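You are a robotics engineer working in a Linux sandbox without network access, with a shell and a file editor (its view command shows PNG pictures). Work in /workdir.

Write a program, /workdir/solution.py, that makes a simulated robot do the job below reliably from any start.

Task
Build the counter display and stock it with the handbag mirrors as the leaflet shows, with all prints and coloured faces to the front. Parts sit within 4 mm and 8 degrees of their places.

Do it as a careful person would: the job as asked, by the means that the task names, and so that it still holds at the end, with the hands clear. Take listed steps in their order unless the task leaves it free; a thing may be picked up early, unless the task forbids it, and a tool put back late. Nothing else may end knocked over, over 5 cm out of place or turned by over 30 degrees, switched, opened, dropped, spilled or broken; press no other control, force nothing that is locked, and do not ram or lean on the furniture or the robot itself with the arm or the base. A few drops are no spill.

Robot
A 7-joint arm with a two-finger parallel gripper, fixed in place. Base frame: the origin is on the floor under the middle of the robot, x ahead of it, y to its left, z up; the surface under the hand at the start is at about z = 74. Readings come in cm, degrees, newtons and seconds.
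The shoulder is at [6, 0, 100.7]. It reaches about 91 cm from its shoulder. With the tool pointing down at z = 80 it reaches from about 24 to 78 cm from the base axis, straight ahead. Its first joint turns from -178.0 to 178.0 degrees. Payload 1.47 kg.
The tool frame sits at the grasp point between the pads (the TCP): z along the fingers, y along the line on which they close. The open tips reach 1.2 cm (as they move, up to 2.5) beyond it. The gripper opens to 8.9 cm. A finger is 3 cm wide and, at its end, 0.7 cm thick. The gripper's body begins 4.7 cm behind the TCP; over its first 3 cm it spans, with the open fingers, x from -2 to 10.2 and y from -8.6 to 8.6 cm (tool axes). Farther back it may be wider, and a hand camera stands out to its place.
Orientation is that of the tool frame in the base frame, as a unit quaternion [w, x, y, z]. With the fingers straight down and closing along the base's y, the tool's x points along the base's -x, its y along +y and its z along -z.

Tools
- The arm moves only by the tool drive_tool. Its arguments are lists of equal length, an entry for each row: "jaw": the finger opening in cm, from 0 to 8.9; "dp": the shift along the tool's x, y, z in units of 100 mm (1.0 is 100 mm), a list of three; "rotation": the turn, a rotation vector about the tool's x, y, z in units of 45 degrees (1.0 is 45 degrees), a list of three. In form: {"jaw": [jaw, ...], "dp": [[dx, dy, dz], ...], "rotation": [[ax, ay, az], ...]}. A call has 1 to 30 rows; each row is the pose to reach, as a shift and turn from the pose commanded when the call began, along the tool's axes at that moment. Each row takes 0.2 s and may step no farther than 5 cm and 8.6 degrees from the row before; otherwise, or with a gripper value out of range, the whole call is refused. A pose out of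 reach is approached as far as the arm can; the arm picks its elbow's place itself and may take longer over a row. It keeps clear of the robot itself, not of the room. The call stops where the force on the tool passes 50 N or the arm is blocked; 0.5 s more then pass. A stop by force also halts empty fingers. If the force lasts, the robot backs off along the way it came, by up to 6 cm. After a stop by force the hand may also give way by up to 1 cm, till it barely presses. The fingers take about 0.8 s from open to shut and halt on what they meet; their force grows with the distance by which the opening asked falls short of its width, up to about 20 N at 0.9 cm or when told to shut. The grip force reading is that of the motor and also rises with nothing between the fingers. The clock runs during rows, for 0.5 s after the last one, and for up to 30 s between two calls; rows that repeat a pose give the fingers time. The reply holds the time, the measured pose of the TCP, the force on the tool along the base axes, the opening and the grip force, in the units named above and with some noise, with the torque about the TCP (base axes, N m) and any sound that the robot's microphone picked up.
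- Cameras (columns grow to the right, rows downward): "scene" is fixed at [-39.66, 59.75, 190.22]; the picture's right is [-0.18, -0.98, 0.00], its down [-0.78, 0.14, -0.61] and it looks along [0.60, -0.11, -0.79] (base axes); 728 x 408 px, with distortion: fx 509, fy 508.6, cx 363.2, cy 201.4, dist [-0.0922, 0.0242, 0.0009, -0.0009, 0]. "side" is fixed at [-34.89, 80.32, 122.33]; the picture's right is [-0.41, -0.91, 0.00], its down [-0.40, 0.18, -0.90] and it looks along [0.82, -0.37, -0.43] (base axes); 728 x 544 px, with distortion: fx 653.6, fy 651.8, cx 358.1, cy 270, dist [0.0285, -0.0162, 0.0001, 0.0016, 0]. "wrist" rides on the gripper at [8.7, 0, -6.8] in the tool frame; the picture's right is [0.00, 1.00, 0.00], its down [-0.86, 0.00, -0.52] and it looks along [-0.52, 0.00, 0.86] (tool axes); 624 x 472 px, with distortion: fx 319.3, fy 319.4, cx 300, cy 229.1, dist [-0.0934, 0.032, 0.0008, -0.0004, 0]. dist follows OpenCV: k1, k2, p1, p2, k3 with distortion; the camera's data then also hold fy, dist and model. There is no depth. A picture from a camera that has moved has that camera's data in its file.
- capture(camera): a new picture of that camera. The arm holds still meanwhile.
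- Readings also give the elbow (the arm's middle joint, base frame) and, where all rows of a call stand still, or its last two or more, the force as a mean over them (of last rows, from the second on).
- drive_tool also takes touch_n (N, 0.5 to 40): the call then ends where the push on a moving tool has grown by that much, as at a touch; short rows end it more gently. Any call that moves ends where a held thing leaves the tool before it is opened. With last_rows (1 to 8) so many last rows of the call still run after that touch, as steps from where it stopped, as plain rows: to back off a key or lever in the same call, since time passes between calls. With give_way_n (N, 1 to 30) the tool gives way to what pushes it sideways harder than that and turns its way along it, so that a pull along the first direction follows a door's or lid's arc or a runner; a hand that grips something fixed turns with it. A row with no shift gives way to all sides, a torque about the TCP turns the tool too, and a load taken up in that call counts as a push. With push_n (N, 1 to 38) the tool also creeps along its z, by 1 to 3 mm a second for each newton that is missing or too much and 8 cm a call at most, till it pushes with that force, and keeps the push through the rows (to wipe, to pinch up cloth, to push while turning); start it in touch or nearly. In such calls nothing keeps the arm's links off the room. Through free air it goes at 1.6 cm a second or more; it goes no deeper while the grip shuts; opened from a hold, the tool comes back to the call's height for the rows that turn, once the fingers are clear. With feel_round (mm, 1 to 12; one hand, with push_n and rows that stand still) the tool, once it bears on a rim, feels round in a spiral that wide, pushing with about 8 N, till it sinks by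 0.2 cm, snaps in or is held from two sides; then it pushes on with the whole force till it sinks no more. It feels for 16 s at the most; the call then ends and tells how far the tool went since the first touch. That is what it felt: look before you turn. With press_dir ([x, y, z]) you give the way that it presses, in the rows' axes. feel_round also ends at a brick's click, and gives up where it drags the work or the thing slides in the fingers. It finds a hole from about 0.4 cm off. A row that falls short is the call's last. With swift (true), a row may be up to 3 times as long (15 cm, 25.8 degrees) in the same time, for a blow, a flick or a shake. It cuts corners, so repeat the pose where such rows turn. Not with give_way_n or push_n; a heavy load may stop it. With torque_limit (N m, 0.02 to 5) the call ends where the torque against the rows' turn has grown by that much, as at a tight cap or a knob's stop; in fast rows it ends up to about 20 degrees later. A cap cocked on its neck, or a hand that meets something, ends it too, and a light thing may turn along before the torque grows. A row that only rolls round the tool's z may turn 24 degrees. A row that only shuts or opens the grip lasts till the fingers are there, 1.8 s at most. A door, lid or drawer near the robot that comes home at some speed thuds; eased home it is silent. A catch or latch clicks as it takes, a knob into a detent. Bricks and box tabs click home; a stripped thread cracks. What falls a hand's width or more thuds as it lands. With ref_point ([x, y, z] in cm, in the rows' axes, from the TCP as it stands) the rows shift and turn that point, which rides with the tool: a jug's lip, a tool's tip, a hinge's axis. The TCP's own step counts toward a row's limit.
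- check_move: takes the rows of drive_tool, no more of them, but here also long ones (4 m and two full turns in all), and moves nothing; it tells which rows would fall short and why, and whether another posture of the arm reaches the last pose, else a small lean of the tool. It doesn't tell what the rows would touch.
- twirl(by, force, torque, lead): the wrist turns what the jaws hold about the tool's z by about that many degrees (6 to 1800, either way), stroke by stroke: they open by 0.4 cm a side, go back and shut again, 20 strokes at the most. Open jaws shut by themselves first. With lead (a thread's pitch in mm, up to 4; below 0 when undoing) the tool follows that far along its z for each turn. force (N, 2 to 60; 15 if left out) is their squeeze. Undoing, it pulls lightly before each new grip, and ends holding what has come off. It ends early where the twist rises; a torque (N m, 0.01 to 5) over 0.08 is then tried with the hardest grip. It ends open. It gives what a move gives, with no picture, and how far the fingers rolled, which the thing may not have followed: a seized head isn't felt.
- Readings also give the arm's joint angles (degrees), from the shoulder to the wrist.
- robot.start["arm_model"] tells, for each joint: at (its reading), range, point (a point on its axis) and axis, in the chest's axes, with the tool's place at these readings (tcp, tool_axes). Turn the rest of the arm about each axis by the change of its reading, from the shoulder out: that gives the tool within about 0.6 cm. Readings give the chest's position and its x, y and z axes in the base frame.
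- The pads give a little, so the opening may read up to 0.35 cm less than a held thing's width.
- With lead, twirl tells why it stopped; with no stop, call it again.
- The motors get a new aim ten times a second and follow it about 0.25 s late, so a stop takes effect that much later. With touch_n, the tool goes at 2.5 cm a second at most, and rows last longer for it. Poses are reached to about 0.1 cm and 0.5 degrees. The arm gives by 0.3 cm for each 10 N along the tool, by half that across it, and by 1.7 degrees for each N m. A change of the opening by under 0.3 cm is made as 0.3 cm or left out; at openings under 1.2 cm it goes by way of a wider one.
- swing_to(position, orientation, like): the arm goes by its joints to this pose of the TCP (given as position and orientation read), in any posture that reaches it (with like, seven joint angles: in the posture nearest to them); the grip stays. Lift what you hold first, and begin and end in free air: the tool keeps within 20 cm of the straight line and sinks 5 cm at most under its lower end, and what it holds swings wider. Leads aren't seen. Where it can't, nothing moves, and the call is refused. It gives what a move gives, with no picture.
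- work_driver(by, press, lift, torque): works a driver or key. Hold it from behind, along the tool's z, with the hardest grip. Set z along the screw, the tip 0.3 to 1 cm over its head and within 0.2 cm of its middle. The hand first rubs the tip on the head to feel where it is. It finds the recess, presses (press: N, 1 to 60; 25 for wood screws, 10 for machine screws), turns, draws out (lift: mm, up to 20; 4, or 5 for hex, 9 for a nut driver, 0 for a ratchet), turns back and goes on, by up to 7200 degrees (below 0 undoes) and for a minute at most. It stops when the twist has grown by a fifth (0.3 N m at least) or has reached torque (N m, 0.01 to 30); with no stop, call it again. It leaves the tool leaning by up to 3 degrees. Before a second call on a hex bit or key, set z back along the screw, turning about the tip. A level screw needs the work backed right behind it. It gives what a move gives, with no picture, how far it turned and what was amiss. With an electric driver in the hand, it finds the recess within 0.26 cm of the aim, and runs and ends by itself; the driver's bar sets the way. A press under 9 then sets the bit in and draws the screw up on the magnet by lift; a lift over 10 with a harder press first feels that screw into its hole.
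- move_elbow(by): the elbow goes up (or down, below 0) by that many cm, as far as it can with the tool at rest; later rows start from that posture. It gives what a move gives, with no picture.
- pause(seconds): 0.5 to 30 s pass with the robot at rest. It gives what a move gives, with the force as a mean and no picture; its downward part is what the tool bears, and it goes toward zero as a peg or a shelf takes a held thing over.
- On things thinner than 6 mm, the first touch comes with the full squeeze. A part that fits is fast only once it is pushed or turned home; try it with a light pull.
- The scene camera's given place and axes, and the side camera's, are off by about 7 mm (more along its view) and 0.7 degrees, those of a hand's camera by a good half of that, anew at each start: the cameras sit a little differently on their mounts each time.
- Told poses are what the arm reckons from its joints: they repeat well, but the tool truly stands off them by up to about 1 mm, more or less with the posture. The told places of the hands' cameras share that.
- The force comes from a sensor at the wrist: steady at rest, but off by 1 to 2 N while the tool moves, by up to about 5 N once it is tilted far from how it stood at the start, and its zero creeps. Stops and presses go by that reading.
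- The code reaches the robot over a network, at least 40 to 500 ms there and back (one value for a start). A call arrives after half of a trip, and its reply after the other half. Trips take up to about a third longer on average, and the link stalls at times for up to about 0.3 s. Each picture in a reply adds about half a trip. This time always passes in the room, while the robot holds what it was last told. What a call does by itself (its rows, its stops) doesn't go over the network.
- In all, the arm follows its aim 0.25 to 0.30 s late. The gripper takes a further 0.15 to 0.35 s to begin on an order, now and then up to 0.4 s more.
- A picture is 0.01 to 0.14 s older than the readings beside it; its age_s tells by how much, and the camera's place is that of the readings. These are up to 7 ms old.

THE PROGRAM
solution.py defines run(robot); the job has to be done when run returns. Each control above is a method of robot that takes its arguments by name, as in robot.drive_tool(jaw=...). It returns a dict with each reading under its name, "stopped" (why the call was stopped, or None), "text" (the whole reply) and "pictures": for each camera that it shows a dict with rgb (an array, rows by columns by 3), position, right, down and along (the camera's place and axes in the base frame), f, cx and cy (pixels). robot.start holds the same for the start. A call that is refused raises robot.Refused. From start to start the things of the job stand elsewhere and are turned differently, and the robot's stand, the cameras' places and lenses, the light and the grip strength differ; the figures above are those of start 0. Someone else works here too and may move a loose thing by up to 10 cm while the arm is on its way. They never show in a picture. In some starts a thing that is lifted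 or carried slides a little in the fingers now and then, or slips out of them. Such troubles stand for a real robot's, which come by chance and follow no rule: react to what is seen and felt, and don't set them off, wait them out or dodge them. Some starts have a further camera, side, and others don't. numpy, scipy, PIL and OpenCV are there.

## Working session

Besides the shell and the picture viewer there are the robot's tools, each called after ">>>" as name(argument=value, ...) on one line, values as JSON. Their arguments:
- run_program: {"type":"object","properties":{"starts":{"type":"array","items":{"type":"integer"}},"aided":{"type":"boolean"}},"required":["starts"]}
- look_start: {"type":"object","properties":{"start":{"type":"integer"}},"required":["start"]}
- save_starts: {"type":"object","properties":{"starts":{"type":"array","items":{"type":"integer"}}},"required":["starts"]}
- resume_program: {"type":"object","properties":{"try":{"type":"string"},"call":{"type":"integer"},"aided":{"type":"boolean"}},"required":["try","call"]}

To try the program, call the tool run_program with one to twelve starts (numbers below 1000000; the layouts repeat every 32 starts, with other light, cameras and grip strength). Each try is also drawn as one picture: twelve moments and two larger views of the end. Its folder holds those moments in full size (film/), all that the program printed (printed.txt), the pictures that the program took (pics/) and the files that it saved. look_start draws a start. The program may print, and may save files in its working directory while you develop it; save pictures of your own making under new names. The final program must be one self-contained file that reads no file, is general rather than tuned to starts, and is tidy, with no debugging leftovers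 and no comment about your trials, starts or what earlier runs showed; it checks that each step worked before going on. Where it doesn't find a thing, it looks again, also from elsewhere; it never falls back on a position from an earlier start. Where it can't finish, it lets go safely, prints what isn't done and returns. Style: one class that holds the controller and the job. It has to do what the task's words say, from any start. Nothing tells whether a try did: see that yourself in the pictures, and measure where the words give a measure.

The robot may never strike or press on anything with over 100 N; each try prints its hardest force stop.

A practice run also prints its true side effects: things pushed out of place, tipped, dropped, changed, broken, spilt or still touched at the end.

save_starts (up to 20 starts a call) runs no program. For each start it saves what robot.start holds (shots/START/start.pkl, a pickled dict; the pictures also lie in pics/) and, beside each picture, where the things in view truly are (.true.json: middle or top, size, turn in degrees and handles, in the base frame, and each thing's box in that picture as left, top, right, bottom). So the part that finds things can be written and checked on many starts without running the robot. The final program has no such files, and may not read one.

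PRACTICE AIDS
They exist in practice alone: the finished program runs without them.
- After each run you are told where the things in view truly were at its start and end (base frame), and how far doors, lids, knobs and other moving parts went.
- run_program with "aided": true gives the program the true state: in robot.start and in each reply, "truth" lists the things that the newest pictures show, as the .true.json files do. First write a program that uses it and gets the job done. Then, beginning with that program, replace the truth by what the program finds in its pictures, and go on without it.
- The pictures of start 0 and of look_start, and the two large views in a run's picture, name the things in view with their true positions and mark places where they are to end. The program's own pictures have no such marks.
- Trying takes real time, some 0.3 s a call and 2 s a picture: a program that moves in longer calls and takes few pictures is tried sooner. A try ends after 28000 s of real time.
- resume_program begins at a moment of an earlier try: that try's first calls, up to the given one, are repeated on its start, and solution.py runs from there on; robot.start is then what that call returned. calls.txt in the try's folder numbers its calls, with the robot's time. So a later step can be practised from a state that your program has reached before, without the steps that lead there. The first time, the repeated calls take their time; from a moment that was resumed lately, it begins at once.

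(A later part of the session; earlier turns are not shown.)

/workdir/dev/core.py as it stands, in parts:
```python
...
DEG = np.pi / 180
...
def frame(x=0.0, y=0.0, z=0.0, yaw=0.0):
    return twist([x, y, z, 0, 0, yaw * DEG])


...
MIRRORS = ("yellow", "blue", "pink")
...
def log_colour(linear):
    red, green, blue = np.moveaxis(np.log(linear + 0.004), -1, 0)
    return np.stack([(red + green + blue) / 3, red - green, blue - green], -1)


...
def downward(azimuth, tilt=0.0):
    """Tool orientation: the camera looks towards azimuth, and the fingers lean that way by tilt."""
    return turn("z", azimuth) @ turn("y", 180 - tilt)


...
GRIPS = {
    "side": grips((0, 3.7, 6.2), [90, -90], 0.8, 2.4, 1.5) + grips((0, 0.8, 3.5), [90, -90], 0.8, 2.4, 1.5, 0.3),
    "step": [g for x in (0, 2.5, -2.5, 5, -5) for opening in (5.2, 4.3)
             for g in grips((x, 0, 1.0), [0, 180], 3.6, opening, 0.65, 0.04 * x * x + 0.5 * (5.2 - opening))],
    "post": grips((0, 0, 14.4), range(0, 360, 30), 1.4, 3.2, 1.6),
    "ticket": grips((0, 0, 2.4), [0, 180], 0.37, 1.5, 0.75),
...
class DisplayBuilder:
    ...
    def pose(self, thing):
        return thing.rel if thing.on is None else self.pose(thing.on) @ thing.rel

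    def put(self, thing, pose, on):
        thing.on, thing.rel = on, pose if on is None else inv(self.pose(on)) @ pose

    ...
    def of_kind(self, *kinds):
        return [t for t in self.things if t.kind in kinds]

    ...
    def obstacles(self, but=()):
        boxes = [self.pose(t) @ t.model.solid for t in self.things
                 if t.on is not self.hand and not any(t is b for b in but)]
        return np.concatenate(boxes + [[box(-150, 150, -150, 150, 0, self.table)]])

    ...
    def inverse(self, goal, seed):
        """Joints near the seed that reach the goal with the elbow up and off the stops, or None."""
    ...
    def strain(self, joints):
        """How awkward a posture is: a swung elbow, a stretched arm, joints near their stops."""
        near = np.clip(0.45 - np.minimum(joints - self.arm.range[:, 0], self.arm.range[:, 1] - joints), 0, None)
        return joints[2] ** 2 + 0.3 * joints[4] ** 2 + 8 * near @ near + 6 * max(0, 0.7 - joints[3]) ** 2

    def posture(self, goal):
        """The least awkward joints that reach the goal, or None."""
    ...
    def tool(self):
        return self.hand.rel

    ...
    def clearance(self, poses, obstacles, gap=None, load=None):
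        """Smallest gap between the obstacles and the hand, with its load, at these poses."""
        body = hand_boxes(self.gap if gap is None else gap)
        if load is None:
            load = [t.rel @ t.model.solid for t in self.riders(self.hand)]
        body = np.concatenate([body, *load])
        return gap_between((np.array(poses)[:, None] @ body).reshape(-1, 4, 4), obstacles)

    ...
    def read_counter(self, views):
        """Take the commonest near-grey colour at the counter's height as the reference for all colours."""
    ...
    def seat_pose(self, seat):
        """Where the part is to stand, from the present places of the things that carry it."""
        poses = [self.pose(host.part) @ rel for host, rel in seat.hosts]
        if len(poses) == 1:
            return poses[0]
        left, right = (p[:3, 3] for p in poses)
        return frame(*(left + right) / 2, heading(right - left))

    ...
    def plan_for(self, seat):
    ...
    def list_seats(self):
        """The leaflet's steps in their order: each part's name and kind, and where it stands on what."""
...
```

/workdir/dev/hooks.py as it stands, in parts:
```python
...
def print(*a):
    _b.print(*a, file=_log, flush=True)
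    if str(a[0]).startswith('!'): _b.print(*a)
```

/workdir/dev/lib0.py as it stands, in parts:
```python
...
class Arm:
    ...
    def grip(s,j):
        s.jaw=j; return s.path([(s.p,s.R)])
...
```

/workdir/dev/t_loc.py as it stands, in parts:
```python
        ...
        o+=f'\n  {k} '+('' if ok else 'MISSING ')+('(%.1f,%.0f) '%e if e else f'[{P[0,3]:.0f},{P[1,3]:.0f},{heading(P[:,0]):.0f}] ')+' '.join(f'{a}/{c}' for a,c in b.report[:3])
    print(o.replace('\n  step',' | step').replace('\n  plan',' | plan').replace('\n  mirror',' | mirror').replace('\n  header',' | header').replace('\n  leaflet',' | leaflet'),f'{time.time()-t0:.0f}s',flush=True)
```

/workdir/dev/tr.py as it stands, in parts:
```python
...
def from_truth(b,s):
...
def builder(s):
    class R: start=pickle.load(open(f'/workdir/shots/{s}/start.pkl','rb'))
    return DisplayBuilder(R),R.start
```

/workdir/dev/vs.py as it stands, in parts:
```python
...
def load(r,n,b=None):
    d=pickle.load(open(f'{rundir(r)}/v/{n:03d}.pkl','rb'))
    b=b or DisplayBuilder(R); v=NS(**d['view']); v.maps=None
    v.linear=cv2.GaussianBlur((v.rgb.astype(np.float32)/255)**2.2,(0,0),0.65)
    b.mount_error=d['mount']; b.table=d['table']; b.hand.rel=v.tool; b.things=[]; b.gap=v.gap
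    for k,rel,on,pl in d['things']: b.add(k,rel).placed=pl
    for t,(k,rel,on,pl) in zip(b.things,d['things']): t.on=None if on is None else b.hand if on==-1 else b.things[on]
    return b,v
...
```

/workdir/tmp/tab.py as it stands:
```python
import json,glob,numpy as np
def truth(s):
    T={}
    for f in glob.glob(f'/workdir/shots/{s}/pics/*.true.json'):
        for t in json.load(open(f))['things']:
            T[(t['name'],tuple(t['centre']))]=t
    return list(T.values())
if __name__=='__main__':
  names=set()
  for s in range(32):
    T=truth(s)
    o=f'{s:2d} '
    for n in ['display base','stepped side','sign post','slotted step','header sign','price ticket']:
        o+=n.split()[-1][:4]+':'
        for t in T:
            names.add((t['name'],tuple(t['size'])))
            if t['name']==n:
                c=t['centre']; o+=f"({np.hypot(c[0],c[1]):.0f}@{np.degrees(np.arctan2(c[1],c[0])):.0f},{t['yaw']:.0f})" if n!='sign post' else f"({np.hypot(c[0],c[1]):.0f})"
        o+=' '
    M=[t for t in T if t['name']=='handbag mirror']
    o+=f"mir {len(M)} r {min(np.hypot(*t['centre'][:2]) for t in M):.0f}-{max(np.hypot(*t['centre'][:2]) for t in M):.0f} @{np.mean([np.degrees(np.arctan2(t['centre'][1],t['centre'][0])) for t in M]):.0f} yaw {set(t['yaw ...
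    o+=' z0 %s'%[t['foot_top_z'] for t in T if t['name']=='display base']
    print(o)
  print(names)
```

View /workdir/tmp/a.png

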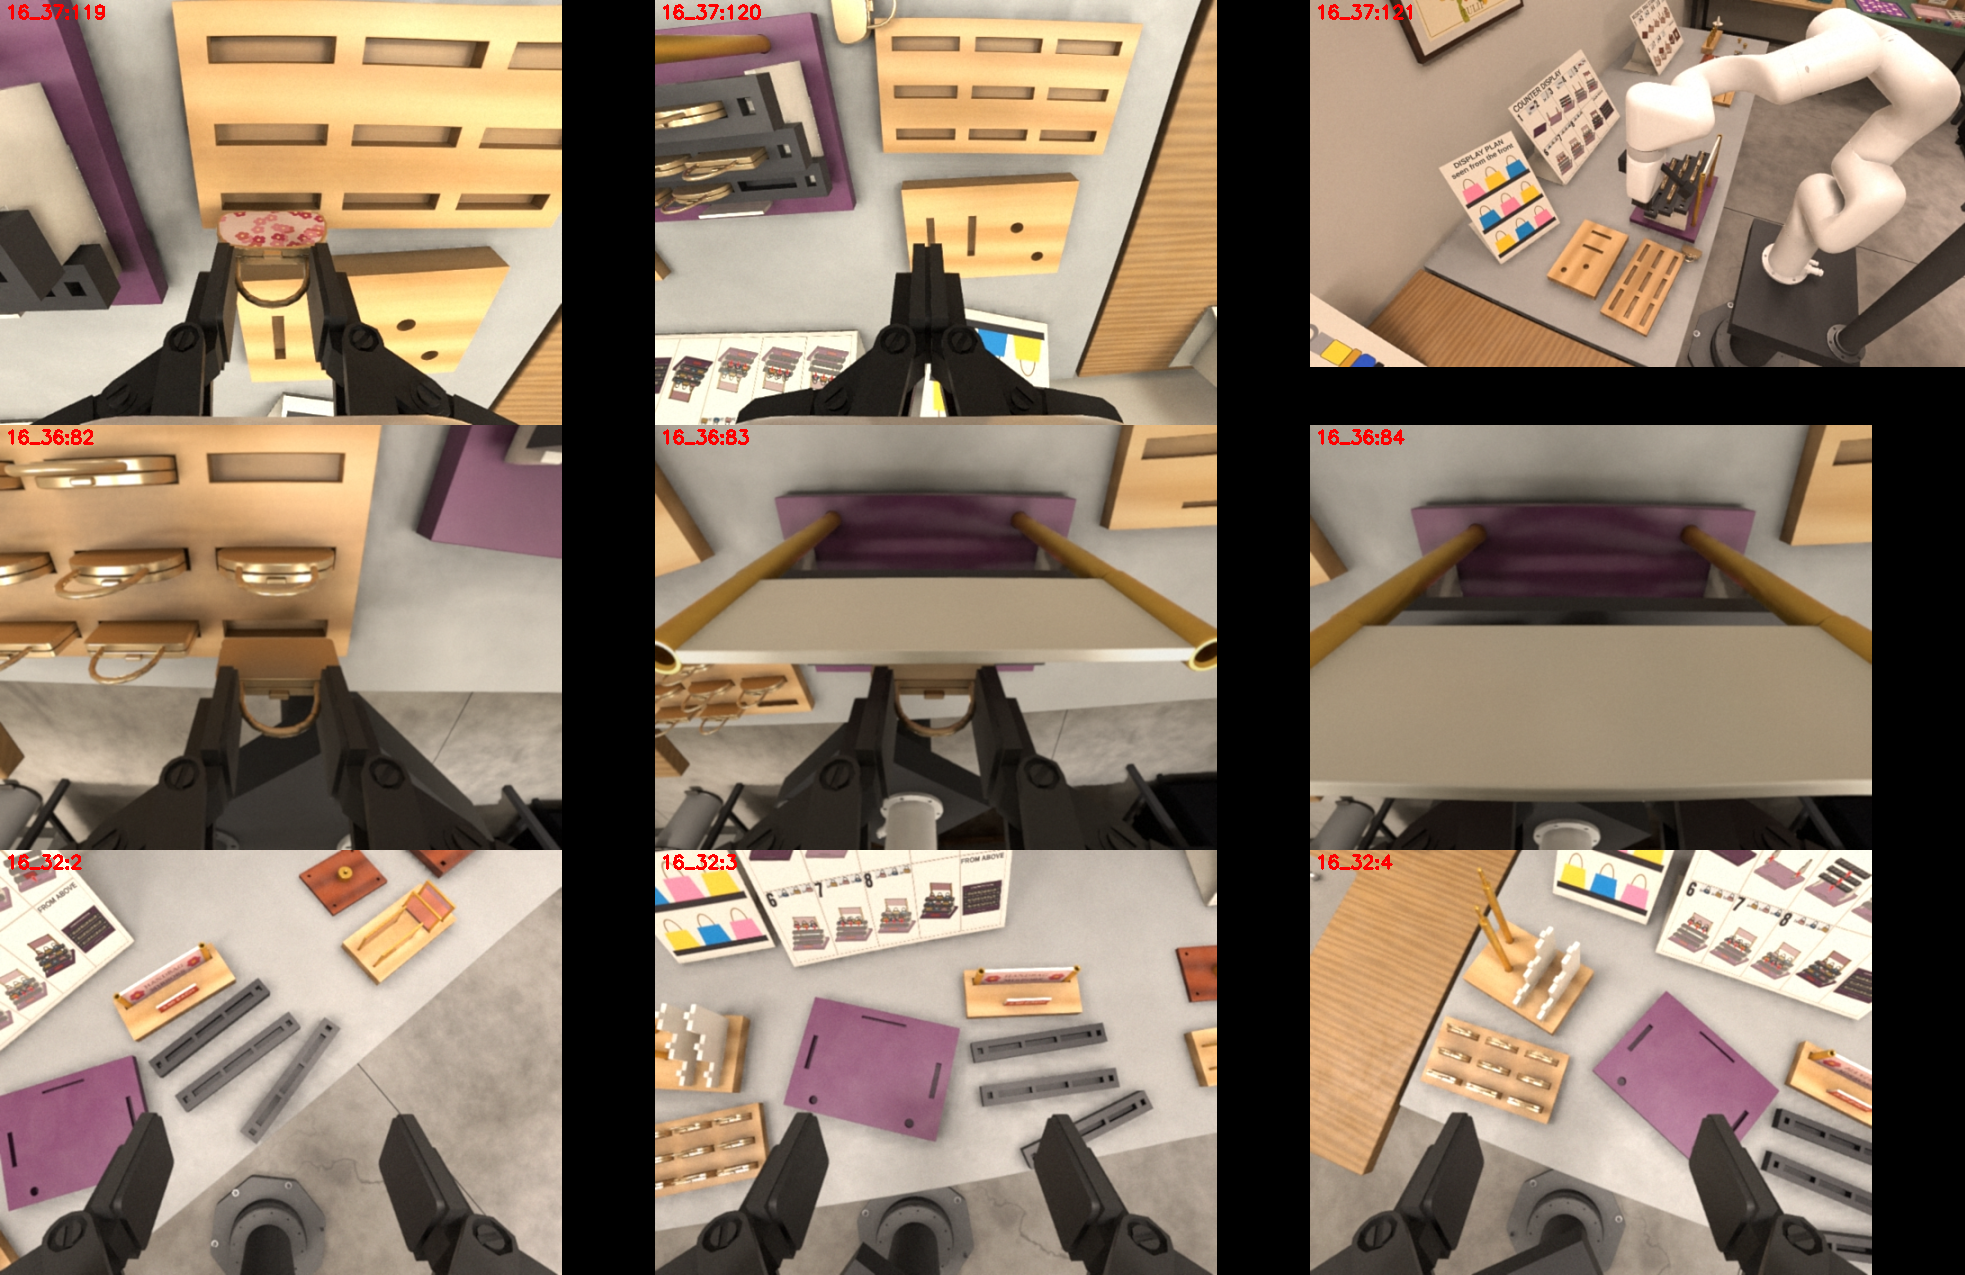

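```bash
cd /workdir/dev && cat > t_plan.py <<'E'
"""planner on true layouts: cost per seat"""
from tr import *
import time
for s in eval(sys.argv[1]):
    b,_=builder(s); from_truth(b,s); o=f'{s:2d} '
    # cards from the scene truth are unknown: none
    t0=time.time()
    for seat in b.list_seats():
        try:
            p=b.plan_for(seat); part=p.part
            tilt=lambda T: np.degrees(np.arccos(-T[2,2]))
            o+=f'{seat.kind[:2]}{p.cost:.1f}'+(f'({tilt(p.pick):.0f},{tilt(p.target@p.grip.tool):.0f})' if max(tilt(p.pick),tilt(p.target@p.grip.tool))>25 else '')+('B' if p.grip.cost>=2 and seat.kind in MIRRORS else '')+' '
        except Trouble:
            part=[t for t in b.things if t.kind==seat.kind and not t.placed][0]; o+=f'{seat.kind[:2]}XXX '
        b.put(part,b.seat_pose(seat),b.base); part.placed=True; seat.part=part
    print(o,f'{time.time()-t0:.0f}s',flush=True)
E
(python3 t_plan.py "range(16)" > ../tmp/o1.txt &  python3 t_plan.py "range(16,32)" > ../tmp/o2.txt; wait); cat ../tmp/o1.txt ../tmp/o2.txt; grep "plan " ../runs/016_start36/log.txt | tail -3; python3 - <<'E'
from vs import *
for r in ('16_32','16_33','16_37','16_38','14_29','14_27'):
    V=[load(r,n)[1] for n in range(6)]; b=load(r,0)[0]; b.things=[]; b.read_counter(V)
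    c=np.concatenate([log_colour(v.linear).reshape(-1,3) for v in V]); top=c[c[:,0]>np.percentile(c[:,0],96)]
    print(r,b.counter.round(2),'top',(np.percentile(top,[10,50,90],axis=0)-b.counter).round(2).tolist())
E
```

```text
 0 si0.3 siXXX st0.5 st0.6 st0.6 po0.4 po1.5(30,30) ti2.1 he0.4 pi0.5 ye0.5 bl0.5 bl0.5 pi0.5 ye0.5 ye0.5 bl0.5 pi0.5  4s
 1 si0.3 siXXX st0.5 st0.6 st0.6 po0.4 po0.8 ti2.1 he0.3 pi0.5 ye0.5 bl0.5 bl0.5 pi0.5 ye0.5 ye0.5 bl0.5 pi0.5  4s
 2 si0.3 si0.3 st0.5 st0.6 st0.6 po0.3 po0.3 ti2.1 he2.3 pi0.5 ye0.5 bl0.5 bl0.5 pi0.6 ye0.5 ye0.6 bl0.6 pi0.6  4s
 3 si0.3 si0.3 st0.5 st0.7 st0.6 po0.3 po0.2 ti2.2 he0.2 pi0.8 ye0.7 bl0.5 bl0.9 pi0.6 ye0.7 ye1.2 bl0.8 pi0.7  4s
 4 si0.3 si0.3 st0.5 st0.6 st0.6 po0.3 po0.3 ti2.1 he1.7 pi2.5B ye2.5B bl1.0 blXXX piXXX ye1.0 ye2.7B bl2.7B pi0.9  6s
 5 si0.3 si0.5 st0.5 st0.6 st0.6 po0.3 po0.2 ti2.1 he1.5(30,30) pi0.5 ye0.5 bl0.5 bl0.5 pi0.5 ye0.5 ye0.5 bl0.5 pi0.5  4s
 6 si0.3 si0.3 st0.5 st0.6 st1.3 po0.3 po0.2 ti2.1 he0.8 pi0.5 ye0.5 bl0.5 bl0.5 pi0.5 ye0.5 ye0.6 bl0.6 pi0.6  7s
 7 si0.3 si0.3 st0.5 st0.6 st0.6 po0.3 po0.2 ti2.1 he2.4 pi0.9 ye0.7 bl0.5 bl1.1 pi0.6 ye0.6 ye1.1 bl0.8 pi0.8  4s
 8 si0.4 siXXX st0.5 st0.6 st0.6 po0.3 po0.4 ti2.1 he0.1 pi0.5 ye0.5 bl0.5 bl0.5 pi0.5 ye0.5 ye0.5 bl0.5 pi0.5  3s
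 9 si0.3 si0.3 st0.5 st0.6 st0.6 po0.3 po0.2 ti2.2 he0.1 pi2.5B ye0.9 bl0.6 blXXX pi0.9 ye0.6 ye1.8 bl0.8 pi0.9  6s
10 si0.3 si0.3 st0.5 st0.6 st0.6 po0.3 po0.2 ti2.3 he0.3 pi0.7 ye0.6 bl0.5 bl0.8 pi0.5 ye0.5 ye0.9 bl0.8 pi0.8  7s
11 si0.3 si0.3 st0.5 st0.6 st0.6 po0.3 po0.3 ti2.1 he2.0 pi0.5 ye0.5 bl0.5 bl0.5 pi0.5 ye0.5 ye0.6 bl0.6 pi0.6  5s
12 si0.3 si0.4 st0.5 st0.6 st0.6 po0.3 po0.3 ti2.1 he0.2 pi0.5 ye0.5 bl0.5 bl0.5 pi0.5 ye0.5 ye0.5 bl0.5 pi0.5  6s
13 si0.3 si0.3 st0.5 st0.6 st0.6 po0.3 po0.2 ti2.1 he0.8 pi0.5 ye0.5 bl0.5 bl0.6 pi0.7 ye0.6 ye0.9 bl1.0 pi1.0  6s
14 si0.3 si0.3 st0.5 st0.6 st0.6 po0.3 po0.2 ti2.1 he0.1 pi0.5 ye0.5 bl0.5 bl0.5 pi0.5 ye0.5 ye0.5 bl0.5 pi0.5  4s
15 si0.3 si0.3 st0.5 st0.6 st0.6 po0.3 po0.2 ti2.1 he0.2 pi0.5 ye0.5 bl0.5 bl0.5 pi0.5 ye0.5 ye0.5 bl0.5 pi0.5  6s
16 si0.6 si0.3 st0.5 st0.6 st0.6 po0.3 po0.2 ti2.1 he0.1 pi0.5 ye0.5 bl0.5 bl0.6 pi0.5 ye0.5 ye0.6 bl0.5 pi0.5  4s
17 si0.3 si0.3 st0.5 st0.6 st0.6 po0.3 po0.3 ti2.1 he0.7 pi0.5 ye0.5 bl0.5 bl0.5 pi0.5 ye0.5 ye0.5 bl0.5 pi0.5  4s
18 si0.3 si0.3 st0.5 st0.6 st0.6 po0.3 po0.4 ti2.1 he0.4 pi2.5B ye2.5B bl0.8 blXXX piXXX ye0.8 ye2.7B bl2.7B pi0.7  4s
19 si0.3 si0.3 st0.5 st1.1 st1.9 po0.4 po0.8 ti2.1 he0.8 pi2.5B ye2.5B bl0.8 blXXX piXXX ye0.8 ye2.7B bl2.7B pi0.7  6s
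20 si0.3 si0.3 st0.5 st0.8 st0.6 po0.3 po0.4 ti2.1 he0.3 pi0.5 ye0.5 bl0.5 bl0.5 pi0.5 ye0.5 ye0.6 bl0.6 pi0.6  4s
21 si0.3 si0.3 st0.5 st0.6 st2.2 po0.3 po0.2 ti2.1 he0.1 pi0.5 ye0.5 bl0.5 bl0.5 pi0.5 ye0.5 ye0.5 bl0.5 pi0.5  4s
22 si0.3 si0.3 st0.5 st0.6 st0.6 po0.3 po0.3 ti2.1 he0.1 pi0.5 ye0.5 bl0.5 bl0.5 pi0.5 ye0.5 ye0.5 bl0.5 pi0.5  4s
23 si0.3 si0.3 st0.5 st0.6 st0.9 po0.3 po0.3 ti2.1 he0.1 pi0.5 ye0.5 bl0.5 bl0.5 pi0.5 ye0.5 ye0.5 bl0.5 pi0.5  5s
24 si0.4 siXXX st0.5 st0.6 st0.6 po0.4 po1.5(30,30) ti2.1 he0.2 pi0.5 ye0.5 bl0.5 bl0.5 pi0.5 ye0.5 ye0.5 bl0.5 pi0.5  6s
25 si0.3 si0.4 st0.5 st0.6 st0.6 po0.3 po0.3 ti2.5 he0.1 pi0.5 ye0.5 bl0.5 bl0.6 pi0.6 ye0.6 ye0.7 bl0.7 pi0.7  6s
26 si0.5 siXXX st0.5 st0.6 st0.6 po0.4 po0.8 ti2.1 he0.2 pi0.5 ye0.5 bl0.5 bl0.5 pi0.5 ye0.5 ye0.5 bl0.6 pi0.5  5s
27 si0.3 si0.3 st0.5 st0.8 st0.6 po0.3 po0.3 ti2.1 he0.1 pi0.5 ye0.5 bl0.5 bl0.5 pi0.5 ye0.5 ye0.5 bl0.5 pi0.5  3s
28 si0.3 si0.3 st0.5 st0.9 st0.6 po0.4 po0.8 ti2.2 he0.1 pi0.6 ye1.1 bl2.5B bl0.7 pi1.1 yeXXX ye0.6 bl1.0 pi1.3  5s
29 si0.3 siXXX st0.5 st0.6 st0.6 po0.4 po0.8 ti2.1 he0.2 pi0.6 ye0.8 bl2.5B bl0.6 pi0.8 ye1.2 ye0.5 bl0.7 pi1.1  4s
30 si0.3 si0.3 st0.5 st0.6 st0.6 po0.3 po0.2 ti2.1 he0.1 pi0.5 ye0.5 bl0.5 bl0.6 pi0.5 ye0.7 ye1.0 bl0.8 pi0.7  3s
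31 si0.6 si0.6 st0.5 st0.6 st0.6 po0.3 po0.2 ti2.1 he0.8 pi0.5 ye0.5 bl0.5 bl0.5 pi0.5 ye0.5 ye0.5 bl0.5 pi0.5  4s
 plan header cost 1.72 grip [0.0, 0.0, 4.2] look [-1.  0. -0.] z [ 0.  0. -1.] open 4.300000000000001 0.1s
 plan pink cost 2.55 grip [0.0, 0.25, 4.7] look [-0.    0.98  0.17] z [-0.    0.17 -0.98] open 4.8 1.1s
 plan yellow cost 2.50 grip [0.0, 0.25, 4.7] look [-0.  1. -0.] z [ 0. -0. -1.] open 4.8 0.4s
16_32 [-0.94  0.17 -0.18] top [[0.72, -0.17, -0.04], [0.84, -0.12, -0.01], [0.9, -0.03, 0.06]]
16_33 [-1.07  0.02 -0.06] top [[0.46, 0.03, -0.13], [0.6, 0.05, -0.11], [0.78, 0.07, -0.07]]
16_37 [-0.36  0.08 -0.17] top [[0.32, -0.08, 0.05], [0.35, -0.08, 0.15], [0.36, -0.07, 0.17]]
16_38 [-1.02  0.07 -0.1 ] top [[0.5, 0.01, -0.11], [0.59, 0.06, -0.09], [0.91, 0.08, 0.0]]
14_29 [-0.75  0.06 -0.17] top [[0.59, -0.07, -0.07], [0.66, -0.05, -0.04], [0.69, 0.01, 0.02]]
14_27 [-1.4   0.08 -0.18] top [[0.6, 0.03, -0.1], [0.66, 0.06, -0.09], [0.78, 0.07, -0.03]]
```

```bash
cd /workdir && grep -h "^mount" runs/016_*/log.txt; awk '/== right side/,/== bottom/' runs/016_start36/log.txt | grep -v "reply\|n [0-9]* d .*sd \[0.0[3-9]" | cut -c1-150;  awk '/== left side/,/== right/' runs/016_start38/log.txt | grep -v "reply\|n [0-9]* d .*sd \[0.0[3-9]" | cut -c1-150
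```

```text
mount [0.19, -0.44, -0.81, -0.14, 0.12, -0.09] table 74.07
mount [-0.09, -0.1, -0.53, -0.21, -0.21, 0.16] table 74.02
mount [-0.04, 0.1, -0.47, 0.02, 0.28, -0.34] table 74.14
mount [-0.34, 0.04, 0.36, -0.25, -0.09, 0.12] table 74.07
mount [-0.1, -0.15, -0.72, -0.16, 0.16, -0.11] table 74.05
mount [0.07, 0.13, -0.71, -0.15, -0.28, 0.07] table 74.05
mount [0.16, -0.08, 0.35, -0.35, 0.01, 0.11] table 74.06
== right side 112.8
 plan side cost 0.34 grip [0.0, 3.7, 6.2] look [-0.  1. -0.] z [ 0. -0. -1.] open 2.4 0.6s
   fit parts rack+3 v[19] share 0.84 n 356 d [-0.02, 0.03, -0.01, 0.08, 0.02, 0.03] sd [0.01, 0.01, 0.02, 0.07, 0.05, 0.06] 0.4s
   fit side+0 v[19] share 0.83 n 142 d [0.0, 0.04, -0.01, 0.18, -0.03, -0.0] sd [0.01, 0.03, 0.03, 0.12, 0.09, 0.07] 0.1s
     glide 0.5 {'touch_n': 6} err [-0.01, -0.03, -0.05, -0.07, 0.14, 0.05] F [-0.1  0.1  0. ]
   fit parts rack+3 v[20] share 0.86 n 224 d [0.01, 0.0, 0.01, -0.1, -0.03, -0.0] sd [0.01, 0.01, 0.01, 0.05, 0.03, 0.04] 1.3s
     shut 0.8 27.6 [-0.21  0.2  -0.08]
     TRUTH v21 stepped side off(tool axes) [-0.1  -0.1   0.12] dz -0.12 tilt 0 vs 0 yaw -0 gap 0.8
   fit side*+0 v[21] share 0.88 n 82 d [-0.01, 0.01, -0.01, 0.18, 0.08, 0.12] sd [0.01, 0.01, 0.01, 0.08, 0.12, 0.19] 0.7s
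     TRUTH v22 stepped side off(tool axes) [-0.08 -0.12  0.05] dz -0.05 tilt 0 vs 0 yaw 0 gap 0.8
   fit base+1 v[22] share 0.88 n 238 d [-0.04, 0.0, -0.05, 0.12, -0.06, -0.02] sd [0.01, 0.01, 0.02, 0.09, 0.08, 0.04] 0.4s
   fit side*+0 v[22] share 0.91 n 83 d [-0.01, -0.0, -0.01, 0.13, 0.08, 0.38] sd [0.01, 0.01, 0.01, 0.07, 0.11, 0.19] 0.1s
   fit side*+0 v[22] share 0.94 n 85 d [0.02, 0.0, -0.06, 0.1, -0.09, 0.21] sd [0.02, 0.01, 0.02, 0.07, 0.13, 0.19] 0.1s
     TRUTH v23 stepped side off(tool axes) [-0.01 -0.06  0.07] dz -0.07 tilt 0 vs 0 yaw 0 gap 0.8
   fit base+1 v[23] share 0.90 n 144 d [0.02, -0.02, 0.02, -0.09, -0.03, 0.03] sd [0.01, 0.01, 0.02, 0.09, 0.07, 0.05] 0.4s
   fit side*+0 v[23] share 0.91 n 82 d [-0.01, 0.0, -0.01, 0.21, 0.07, 0.29] sd [0.01, 0.01, 0.01, 0.08, 0.11, 0.19] 0.0s
     glide 0.1 {'touch_n': 3} err [0.01, 0.01, 1.39, 0.09, 0.56, -0.32] F [-1.3  1.2  0.1]
     TRUTH v24 stepped side off(tool axes) [-0.09 -0.04  0.02] dz -0.02 tilt 0 vs 0 yaw 0 gap 0.8
   fit base+1 v[24] share 0.90 n 151 d [-0.01, 0.03, -0.02, -0.05, -0.02, -0.02] sd [0.01, 0.01, 0.02, 0.1, 0.08, 0.04] 0.3s
   fit side*+0 v[24] share 0.91 n 83 d [-0.01, 0.0, -0.01, 0.21, 0.07, 0.28] sd [0.01, 0.01, 0.01, 0.07, 0.11, 0.19] 0.1s
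     glide 0.1 {'touch_n': 3} err [0.01, 0.0, 1.38, 0.13, 0.17, -0.25] F [-1.5  1.  -0.4]
     TRUTH v25 stepped side off(tool axes) [-0.08 -0.1   0.03] dz -0.03 tilt 0 vs 0 yaw 0 gap 0.8
   fit base+1 v[25] share 0.88 n 151 d [0.01, 0.0, -0.0, -0.04, -0.05, -0.02] sd [0.01, 0.01, 0.02, 0.1, 0.08, 0.04] 0.4s
   fit side*+0 v[25] share 0.90 n 83 d [-0.01, -0.0, -0.01, 0.2, 0.07, 0.35] sd [0.01, 0.01, 0.01, 0.07, 0.11, 0.18] 0.0s
     glide 0.1 {'touch_n': 3} err [-0.02, -0.04, 1.47, 0.17, 0.15, -0.22] F [-0.7  0.5 -0.1]
     TRUTH v26 stepped side off(tool axes) [-0.08 -0.11  0.09] dz -0.09 tilt 0 vs 0 yaw 0 gap 0.8
   fit base+1 v[26] share 0.89 n 151 d [-0.0, -0.01, -0.01, -0.02, 0.03, 0.01] sd [0.01, 0.01, 0.02, 0.1, 0.08, 0.04] 0.2s
   fit side*+0 v[26] share 0.90 n 83 d [-0.01, -0.0, -0.01, 0.23, 0.08, 0.33] sd [0.01, 0.01, 0.01, 0.07, 0.11, 0.19] 0.0s
     glide 0.1 {'touch_n': 3} err [0.04, 0.03, 1.49, 0.12, 0.1, -0.12] F [-0.6  0.4  0.6]
     TRUTH v27 stepped side off(tool axes) [-0.03 -0.09  0.11] dz -0.11 tilt 0 vs 0 yaw 0 gap 0.8
   fit base+1 v[27] share 0.90 n 151 d [0.01, -0.02, 0.02, -0.01, -0.01, 0.02] sd [0.01, 0.01, 0.02, 0.1, 0.08, 0.05] 0.5s
   fit side*+0 v[27] share 0.91 n 82 d [-0.01, 0.0, -0.01, 0.19, 0.06, 0.25] sd [0.01, 0.01, 0.01, 0.07, 0.11, 0.19] 0.1s
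   fit side*+0 v[27] share 0.93 n 83 d [0.02, 0.0, -0.05, 0.17, -0.07, 0.22] sd [0.02, 0.01, 0.02, 0.07, 0.14, 0.19] 0.1s
     glide 0.1 {'touch_n': 3} err [0.12, -0.06, 1.56, 0.14, 0.08, -0.13] F [ 0.  -0.2  0.4]
     TRUTH v28 stepped side off(tool axes) [-0.09 -0.12  0.02] dz -0.02 tilt 0 vs 0 yaw 0 gap 0.8
   fit base+1 v[28] share 0.89 n 151 d [-0.01, -0.0, -0.01, 0.0, 0.03, -0.03] sd [0.01, 0.01, 0.02, 0.1, 0.07, 0.04] 0.2s
   fit side*+0 v[28] share 0.90 n 83 d [-0.01, -0.01, -0.01, 0.1, 0.07, 0.46] sd [0.01, 0.01, 0.01, 0.07, 0.11, 0.19] 0.0s
     glide 0.1 {'touch_n': 3} err [0.07, 0.0, 0.58, 0.11, 0.06, -0.07] F [0.  0.1 0.4]
     seated [-0.1, 0.05, 0.09, 0.04, 0.01, -0.25]
   fit base+2 v[29] share 0.87 n 466 d [-0.01, 0.02, 0.0, 0.08, 0.07, 0.04] sd [0.01, 0.01, 0.02, 0.08, 0.06, 0.05] 0.4s
   fit side+0 v[29] share 0.91 n 190 d [0.0, -0.02, 0.01, -0.09, 0.11, 0.24] sd [0.01, 0.03, 0.03, 0.14, 0.08, 0.06] 0.1s
== bottom step 172.6
== left side 81.9
 plan side cost 0.26 grip [0.0, 3.7, 6.2] look [-0.  1. -0.] z [ 0. -0. -1.] open 2.4 0.1s
   fit parts rack+4 v[13] share 0.81 n 485 d [-0.02, -0.05, -0.0, -0.02, -0.04, -0.03] sd [0.01, 0.01, 0.02, 0.07, 0.06, 0.06] 0.3s
   fit side+0 v[13] share 0.83 n 136 d [-0.0, 0.04, -0.0, 0.19, 0.01, -0.06] sd [0.01, 0.03, 0.03, 0.12, 0.1, 0.09] 0.1s
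     glide 0.5 {'touch_n': 6} err [0.02, -0.02, -0.01, 0.0, 0.27, 0.23] F [0.  0.3 0.1]
   fit parts rack+4 v[14] share 0.82 n 280 d [0.02, -0.02, 0.01, -0.1, -0.01, 0.07] sd [0.01, 0.01, 0.01, 0.06, 0.04, 0.05] 0.5s
     shut 0.79 27.6 [ 0.04  0.04 -0.14]
     TRUTH v15 stepped side off(tool axes) [-0.2   0.03 -0.07] dz 0.07 tilt 0 vs 1 yaw -0 gap 0.79
   fit side*+0 v[15] share 0.79 n 68 d [0.0, -0.0, 0.0, -0.04, -0.08, -0.02] sd [0.01, 0.02, 0.01, 0.09, 0.16, 0.45] 0.3s
   fit side*+0 v[15] share 0.89 n 68 d [-0.16, 0.0, 0.1, -0.0, 0.19, -0.14] sd [0.02, 0.03, 0.02, 0.09, 0.14, 0.74] 0.1s
     TRUTH v16 stepped side off(tool axes) [-0.04  0.06 -0.  ] dz 0.00 tilt 0 vs 0 yaw 0 gap 0.79
   fit base+0 v[16] share 0.90 n 238 d [0.03, -0.03, 0.02, 0.09, -0.04, 0.14] sd [0.02, 0.01, 0.02, 0.08, 0.08, 0.05] 0.5s
   fit side*+0 v[16] share 0.75 n 68 d [-0.02, 0.0, -0.01, -0.01, 0.04, -0.01] sd [0.02, 0.02, 0.01, 0.1, 0.18, 0.47] 0.1s
   fit side*+0 v[16] share 0.90 n 68 d [-0.19, 0.0, 0.14, -0.09, 0.3, 0.01] sd [0.02, 0.03, 0.02, 0.09, 0.14, 0.75] 0.1s
     TRUTH v17 stepped side off(tool axes) [-0.05  0.03 -0.01] dz 0.01 tilt 0 vs 0 yaw 0 gap 0.79
   fit base+0 v[17] share 0.90 n 162 d [-0.02, -0.01, 0.02, 0.1, -0.06, -0.04] sd [0.01, 0.01, 0.02, 0.08, 0.06, 0.04] 0.2s
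   fit side*+0 v[17] share 0.85 n 68 d [-0.04, 0.01, -0.02, -0.03, -0.01, -0.01] sd [0.01, 0.02, 0.01, 0.09, 0.16, 0.47] 0.0s
   fit side*+0 v[17] share 0.90 n 68 d [-0.21, 0.0, 0.17, -0.07, 0.44, 0.03] sd [0.02, 0.03, 0.02, 0.09, 0.14, 0.75] 0.0s
     glide 0.1 {'touch_n': 3} err [0.05, -0.09, 1.4, 0.06, -0.21, 0.02] F [ 0.3 -0.1  0.6]
     TRUTH v18 stepped side off(tool axes) [-0.04  0.01  0.04] dz -0.04 tilt 0 vs 0 yaw 0 gap 0.79
   fit base+0 v[18] share 0.90 n 162 d [-0.02, 0.01, 0.0, 0.03, 0.01, -0.0] sd [0.01, 0.01, 0.02, 0.08, 0.07, 0.04] 0.3s
   fit side*+0 v[18] share 0.87 n 68 d [-0.04, 0.0, -0.02, -0.03, 0.0, -0.0] sd [0.01, 0.02, 0.01, 0.09, 0.16, 0.47] 0.1s
   fit side*+0 v[18] share 0.91 n 68 d [-0.21, 0.0, 0.17, -0.06, 0.44, 0.03] sd [0.02, 0.03, 0.02, 0.09, 0.14, 0.75] 0.0s
     glide 0.1 {'touch_n': 3} err [-0.0, -0.11, 1.36, 0.22, -0.23, 0.06] F [ 0.4 -0.3  0.5]
     TRUTH v19 stepped side off(tool axes) [0.03 0.04 0.05] dz -0.05 tilt 0 vs 0 yaw 0 gap 0.79
   fit base+0 v[19] share 0.91 n 162 d [-0.0, 0.0, 0.01, 0.02, 0.01, 0.0] sd [0.01, 0.01, 0.02, 0.08, 0.06, 0.04] 1.0s
   fit side*+0 v[19] share 0.87 n 68 d [-0.04, 0.01, -0.02, -0.02, 0.0, -0.01] sd [0.01, 0.02, 0.01, 0.09, 0.16, 0.47] 0.1s
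   fit side*+0 v[19] share 0.91 n 68 d [-0.21, 0.0, 0.17, -0.05, 0.44, -0.02] sd [0.02, 0.03, 0.02, 0.09, 0.14, 0.75] 0.1s
     glide 0.1 {'touch_n': 3} err [-0.0, -0.02, 0.56, 0.14, -0.15, 0.06] F [0.3 0.3 0.4]
     seated [0.01, 0.16, 0.06, -0.14, 0.16, 0.06]
   fit base+1 v[20] share 0.88 n 399 d [-0.01, 0.0, -0.01, -0.06, -0.09, -0.01] sd [0.01, 0.01, 0.02, 0.07, 0.06, 0.05] 1.2s
   fit side+0 v[20] share 0.90 n 136 d [-0.02, 0.02, -0.01, -0.23, 0.1, -0.12] sd [0.01, 0.03, 0.03, 0.12, 0.1, 0.08] 0.5s
== right side 131.9
```

```bash
cd /workdir/dev && cat > t_ik.py <<'E'
from tr import *
np.set_printoptions(precision=1,suppress=True,linewidth=200)
b,_=builder(4); print(b.arm.range/DEG)
import time
for r in (30,45,60):
  for a in (0,4,8,15,30):
    t0=time.time(); T=frame(6+r,0,88)@downward(a); q=b.posture(T); print(r,a,None if q is None else (q/DEG,round(b.strain(q),2)),f'{(time.time()-t0)*1000:.0f}ms')
for r in (66,68,69,70,71,72):
  for z in (82,85,89):
    q=b.posture(frame(6+r,0,z)@downward(90)); print(r,z,None if q is None else q/DEG)
E
python3 t_ik.py
```

```text
[[-175.  175.]
 [-116.  118.]
 [-175.  175.]
 [  -3.  181.]
 [-175.  175.]
 [ -95.  178.]
 [-175.  175.]]
30 0 None 36ms
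30 4 (array([-14.9, -27.8,  15.3, 157.6,   9.3,  49.7, 168.6]), np.float64(1.01)) 17ms
30 8 (array([-12.3, -27.5,  12.6, 157.7,   7.6,  49.5, 165.9]), np.float64(0.75)) 17ms
30 15 (array([ -8. , -27.2,   8.2, 157.7,   4.9,  49.3, 161.1]), np.float64(0.38)) 16ms
30 30 (array([ -0. , -26.9,  -0. , 157.8,   0. ,  49.2, 150. ]), np.float64(0.02)) 1ms
45 0 None 35ms
45 4 None 33ms
45 8 None 32ms
45 15 (array([  1. ,   2.8,  -1.1, 129. ,   0.1,  48.2, 164.9]), np.float64(0.6)) 31ms
45 30 (array([ -0. ,   2.8,  -0. , 129. ,   0. ,  48.2, 150. ]), np.float64(0.0)) 4ms
60 0 None 74ms
60 4 None 71ms
60 8 (array([  8.5,  29.9, -10.5,  91.3,   6.1,  59.3, 168.2]), np.float64(0.92)) 43ms
60 15 (array([  5.5,  29.7,  -6.8,  91.3,   3.9,  59.2, 162.6]), np.float64(0.45)) 35ms
60 30 (array([ -0. ,  29.5,  -0. ,  91.3,   0. ,  59.1, 150. ]), np.float64(0.0)) 4ms
66 82 [-0.  46.4  0.  73.7  0.  59.9 90. ]
66 85 [-0.  44.4  0.  72.   0.  63.6 90. ]
66 89 [-0.  42.4  0.  68.7  0.  68.8 90. ]
68 82 [-0.  51.6  0.  64.5  0.  63.9 90. ]
68 85 [-0.  49.8  0.  62.6  0.  67.5 90. ]
68 89 [-0.  48.3  0.  58.7  0.  73.  90. ]
69 82 [-0.  54.6  0.  59.2  0.  66.2 90. ]
69 85 [-0.  53.   0.  57.1  0.  69.9 90. ]
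69 89 [-0.  51.8  0.  52.6  0.  75.6 90. ]
70 82 [-0.  58.   0.  53.1  0.  68.9 90. ]
70 85 [-0.  56.7  0.  50.6  0.  72.8 90. ]
70 89 [-0.  56.3  0.  44.7  0.  79.  90. ]
71 82 [-0.  62.4  0.  45.2  0.  72.4 90. ]
71 85 [-0.  61.6  0.  41.8  0.  76.7 90. ]
71 89 [-0.  63.6  0.  31.6  0.  84.8 90. ]
72 82 [-0.  69.4  0.  32.4  0.  78.2 90. ]
72 85 None
72 89 None
```

```bash
cd /workdir/dev && cat > t_dbg.py <<'E'
from tr import *
np.set_printoptions(precision=1,suppress=True,linewidth=200)
s=int(sys.argv[1]); b,_=builder(s); from_truth(b,s)
S=b.of_kind('side'); b.things.remove(S[0]); part=S[1]; obs=b.obstacles([part])
for g in GRIPS['side']:
    T=b.pose(part)@g.tool
    if T[2,2]<-.8:
        q=b.posture(T); print((g.tool@g.pinch)[:3,3],g.tool[:3,0],'r %.1f'%np.linalg.norm(T[:2,3]-[6,0]),'room %.2f'%b.clearance([T],obs,2.4,[]),None if q is None else q/DEG, q is not None and b.inverse(T@frame(z=-7),q) is not None)
E
python3 t_dbg.py 1
```

```text
[0.  3.7 6.2] [-0.  -0.9  0.5] r 73.1 room 1.96 None False
[0.  3.7 6.2] [-0.  -0.9  0.3] r 72.9 room 1.96 None False
[0.  3.7 6.2] [-0.  -1.   0.2] r 72.8 room 1.96 None False
[0.  3.7 6.2] [-0. -1. -0.] r 72.6 room 0.82 None False
[0.  3.7 6.2] [-0.  -1.  -0.2] r 72.5 room -0.11 [  75.6   54.    -1.4   59.7   -4.6   57.7 -147. ] True
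[0.  3.7 6.2] [-0.  -0.9 -0.3] r 72.3 room -0.74 [  78.5   46.7   -4.    76.2  -11.7   40.7 -140. ] True
[0.  3.7 6.2] [-0.  -0.9 -0.5] r 72.2 room -1.24 [  82.7   43.2   -8.8   86.9  -22.9   26.7 -128. ] True
[0.  3.7 6.2] [-0.   0.9  0.5] r 72.2 room -1.24 [ 82.7  43.2  -8.8  86.9 -22.9  26.7  52. ] True
[0.  3.7 6.2] [-0.   0.9  0.3] r 72.3 room -0.74 [ 78.5  46.7  -4.   76.2 -11.7  40.7  40. ] True
[0.  3.7 6.2] [-0.   1.   0.2] r 72.5 room -0.11 [75.6 54.1 -1.4 59.7 -4.6 57.8 33. ] True
[0.  3.7 6.2] [-0.  1. -0.] r 72.6 room 0.82 None False
[0.  3.7 6.2] [-0.   1.  -0.2] r 72.8 room 1.96 None False
[0.  3.7 6.2] [-0.   0.9 -0.3] r 72.9 room 1.96 None False
[0.  3.7 6.2] [-0.   0.9 -0.5] r 73.1 room 1.96 None False
[0.  0.8 3.5] [-0.  -0.9  0.5] r 70.5 room 1.45 None False
[0.  0.8 3.5] [-0.  -0.9  0.3] r 70.4 room 0.74 None False
[0.  0.8 3.5] [-0.  -1.   0.2] r 70.3 room -0.18 None False
[0.  0.8 3.5] [-0. -1. -0.] r 70.1 room -0.63 [  74.4   59.     0.    52.8    0.    68.2 -149.6] True
[0.  0.8 3.5] [-0.  -1.  -0.2] r 70.0 room -1.24 [  77.    49.3   -1.7   72.6   -5.2   49.7 -144.9] True
[0.  0.8 3.5] [-0.  -0.9 -0.3] r 69.8 room -1.24 [  80.5   44.1   -4.8   85.5  -13.4   34.4 -136.5] True
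[0.  0.8 3.5] [-0.  -0.9 -0.5] r 69.7 room -1.24 [  85.8   41.8  -11.1   94.1  -26.1   21.6 -122.4] True
[0.  0.8 3.5] [-0.   0.9  0.5] r 69.7 room -1.24 [ 85.8  41.9 -11.1  94.1 -26.1  21.6  57.5] True
[0.  0.8 3.5] [-0.   0.9  0.3] r 69.8 room -1.24 [ 80.5  44.1  -4.8  85.4 -13.3  34.5  43.5] True
[0.  0.8 3.5] [-0.   1.   0.2] r 70.0 room -1.24 [77.  49.3 -1.7 72.6 -5.2 49.7 35.1] True
[0.  0.8 3.5] [-0.  1. -0.] r 70.1 room -0.63 [74.4 59.1  0.  52.7  0.  68.2 30.4] True
[0.  0.8 3.5] [-0.   1.  -0.2] r 70.3 room -0.18 None False
[0.  0.8 3.5] [-0.   0.9 -0.3] r 70.4 room 0.74 None False
[0.  0.8 3.5] [-0.   0.9 -0.5] r 70.5 room 1.45 None False
```

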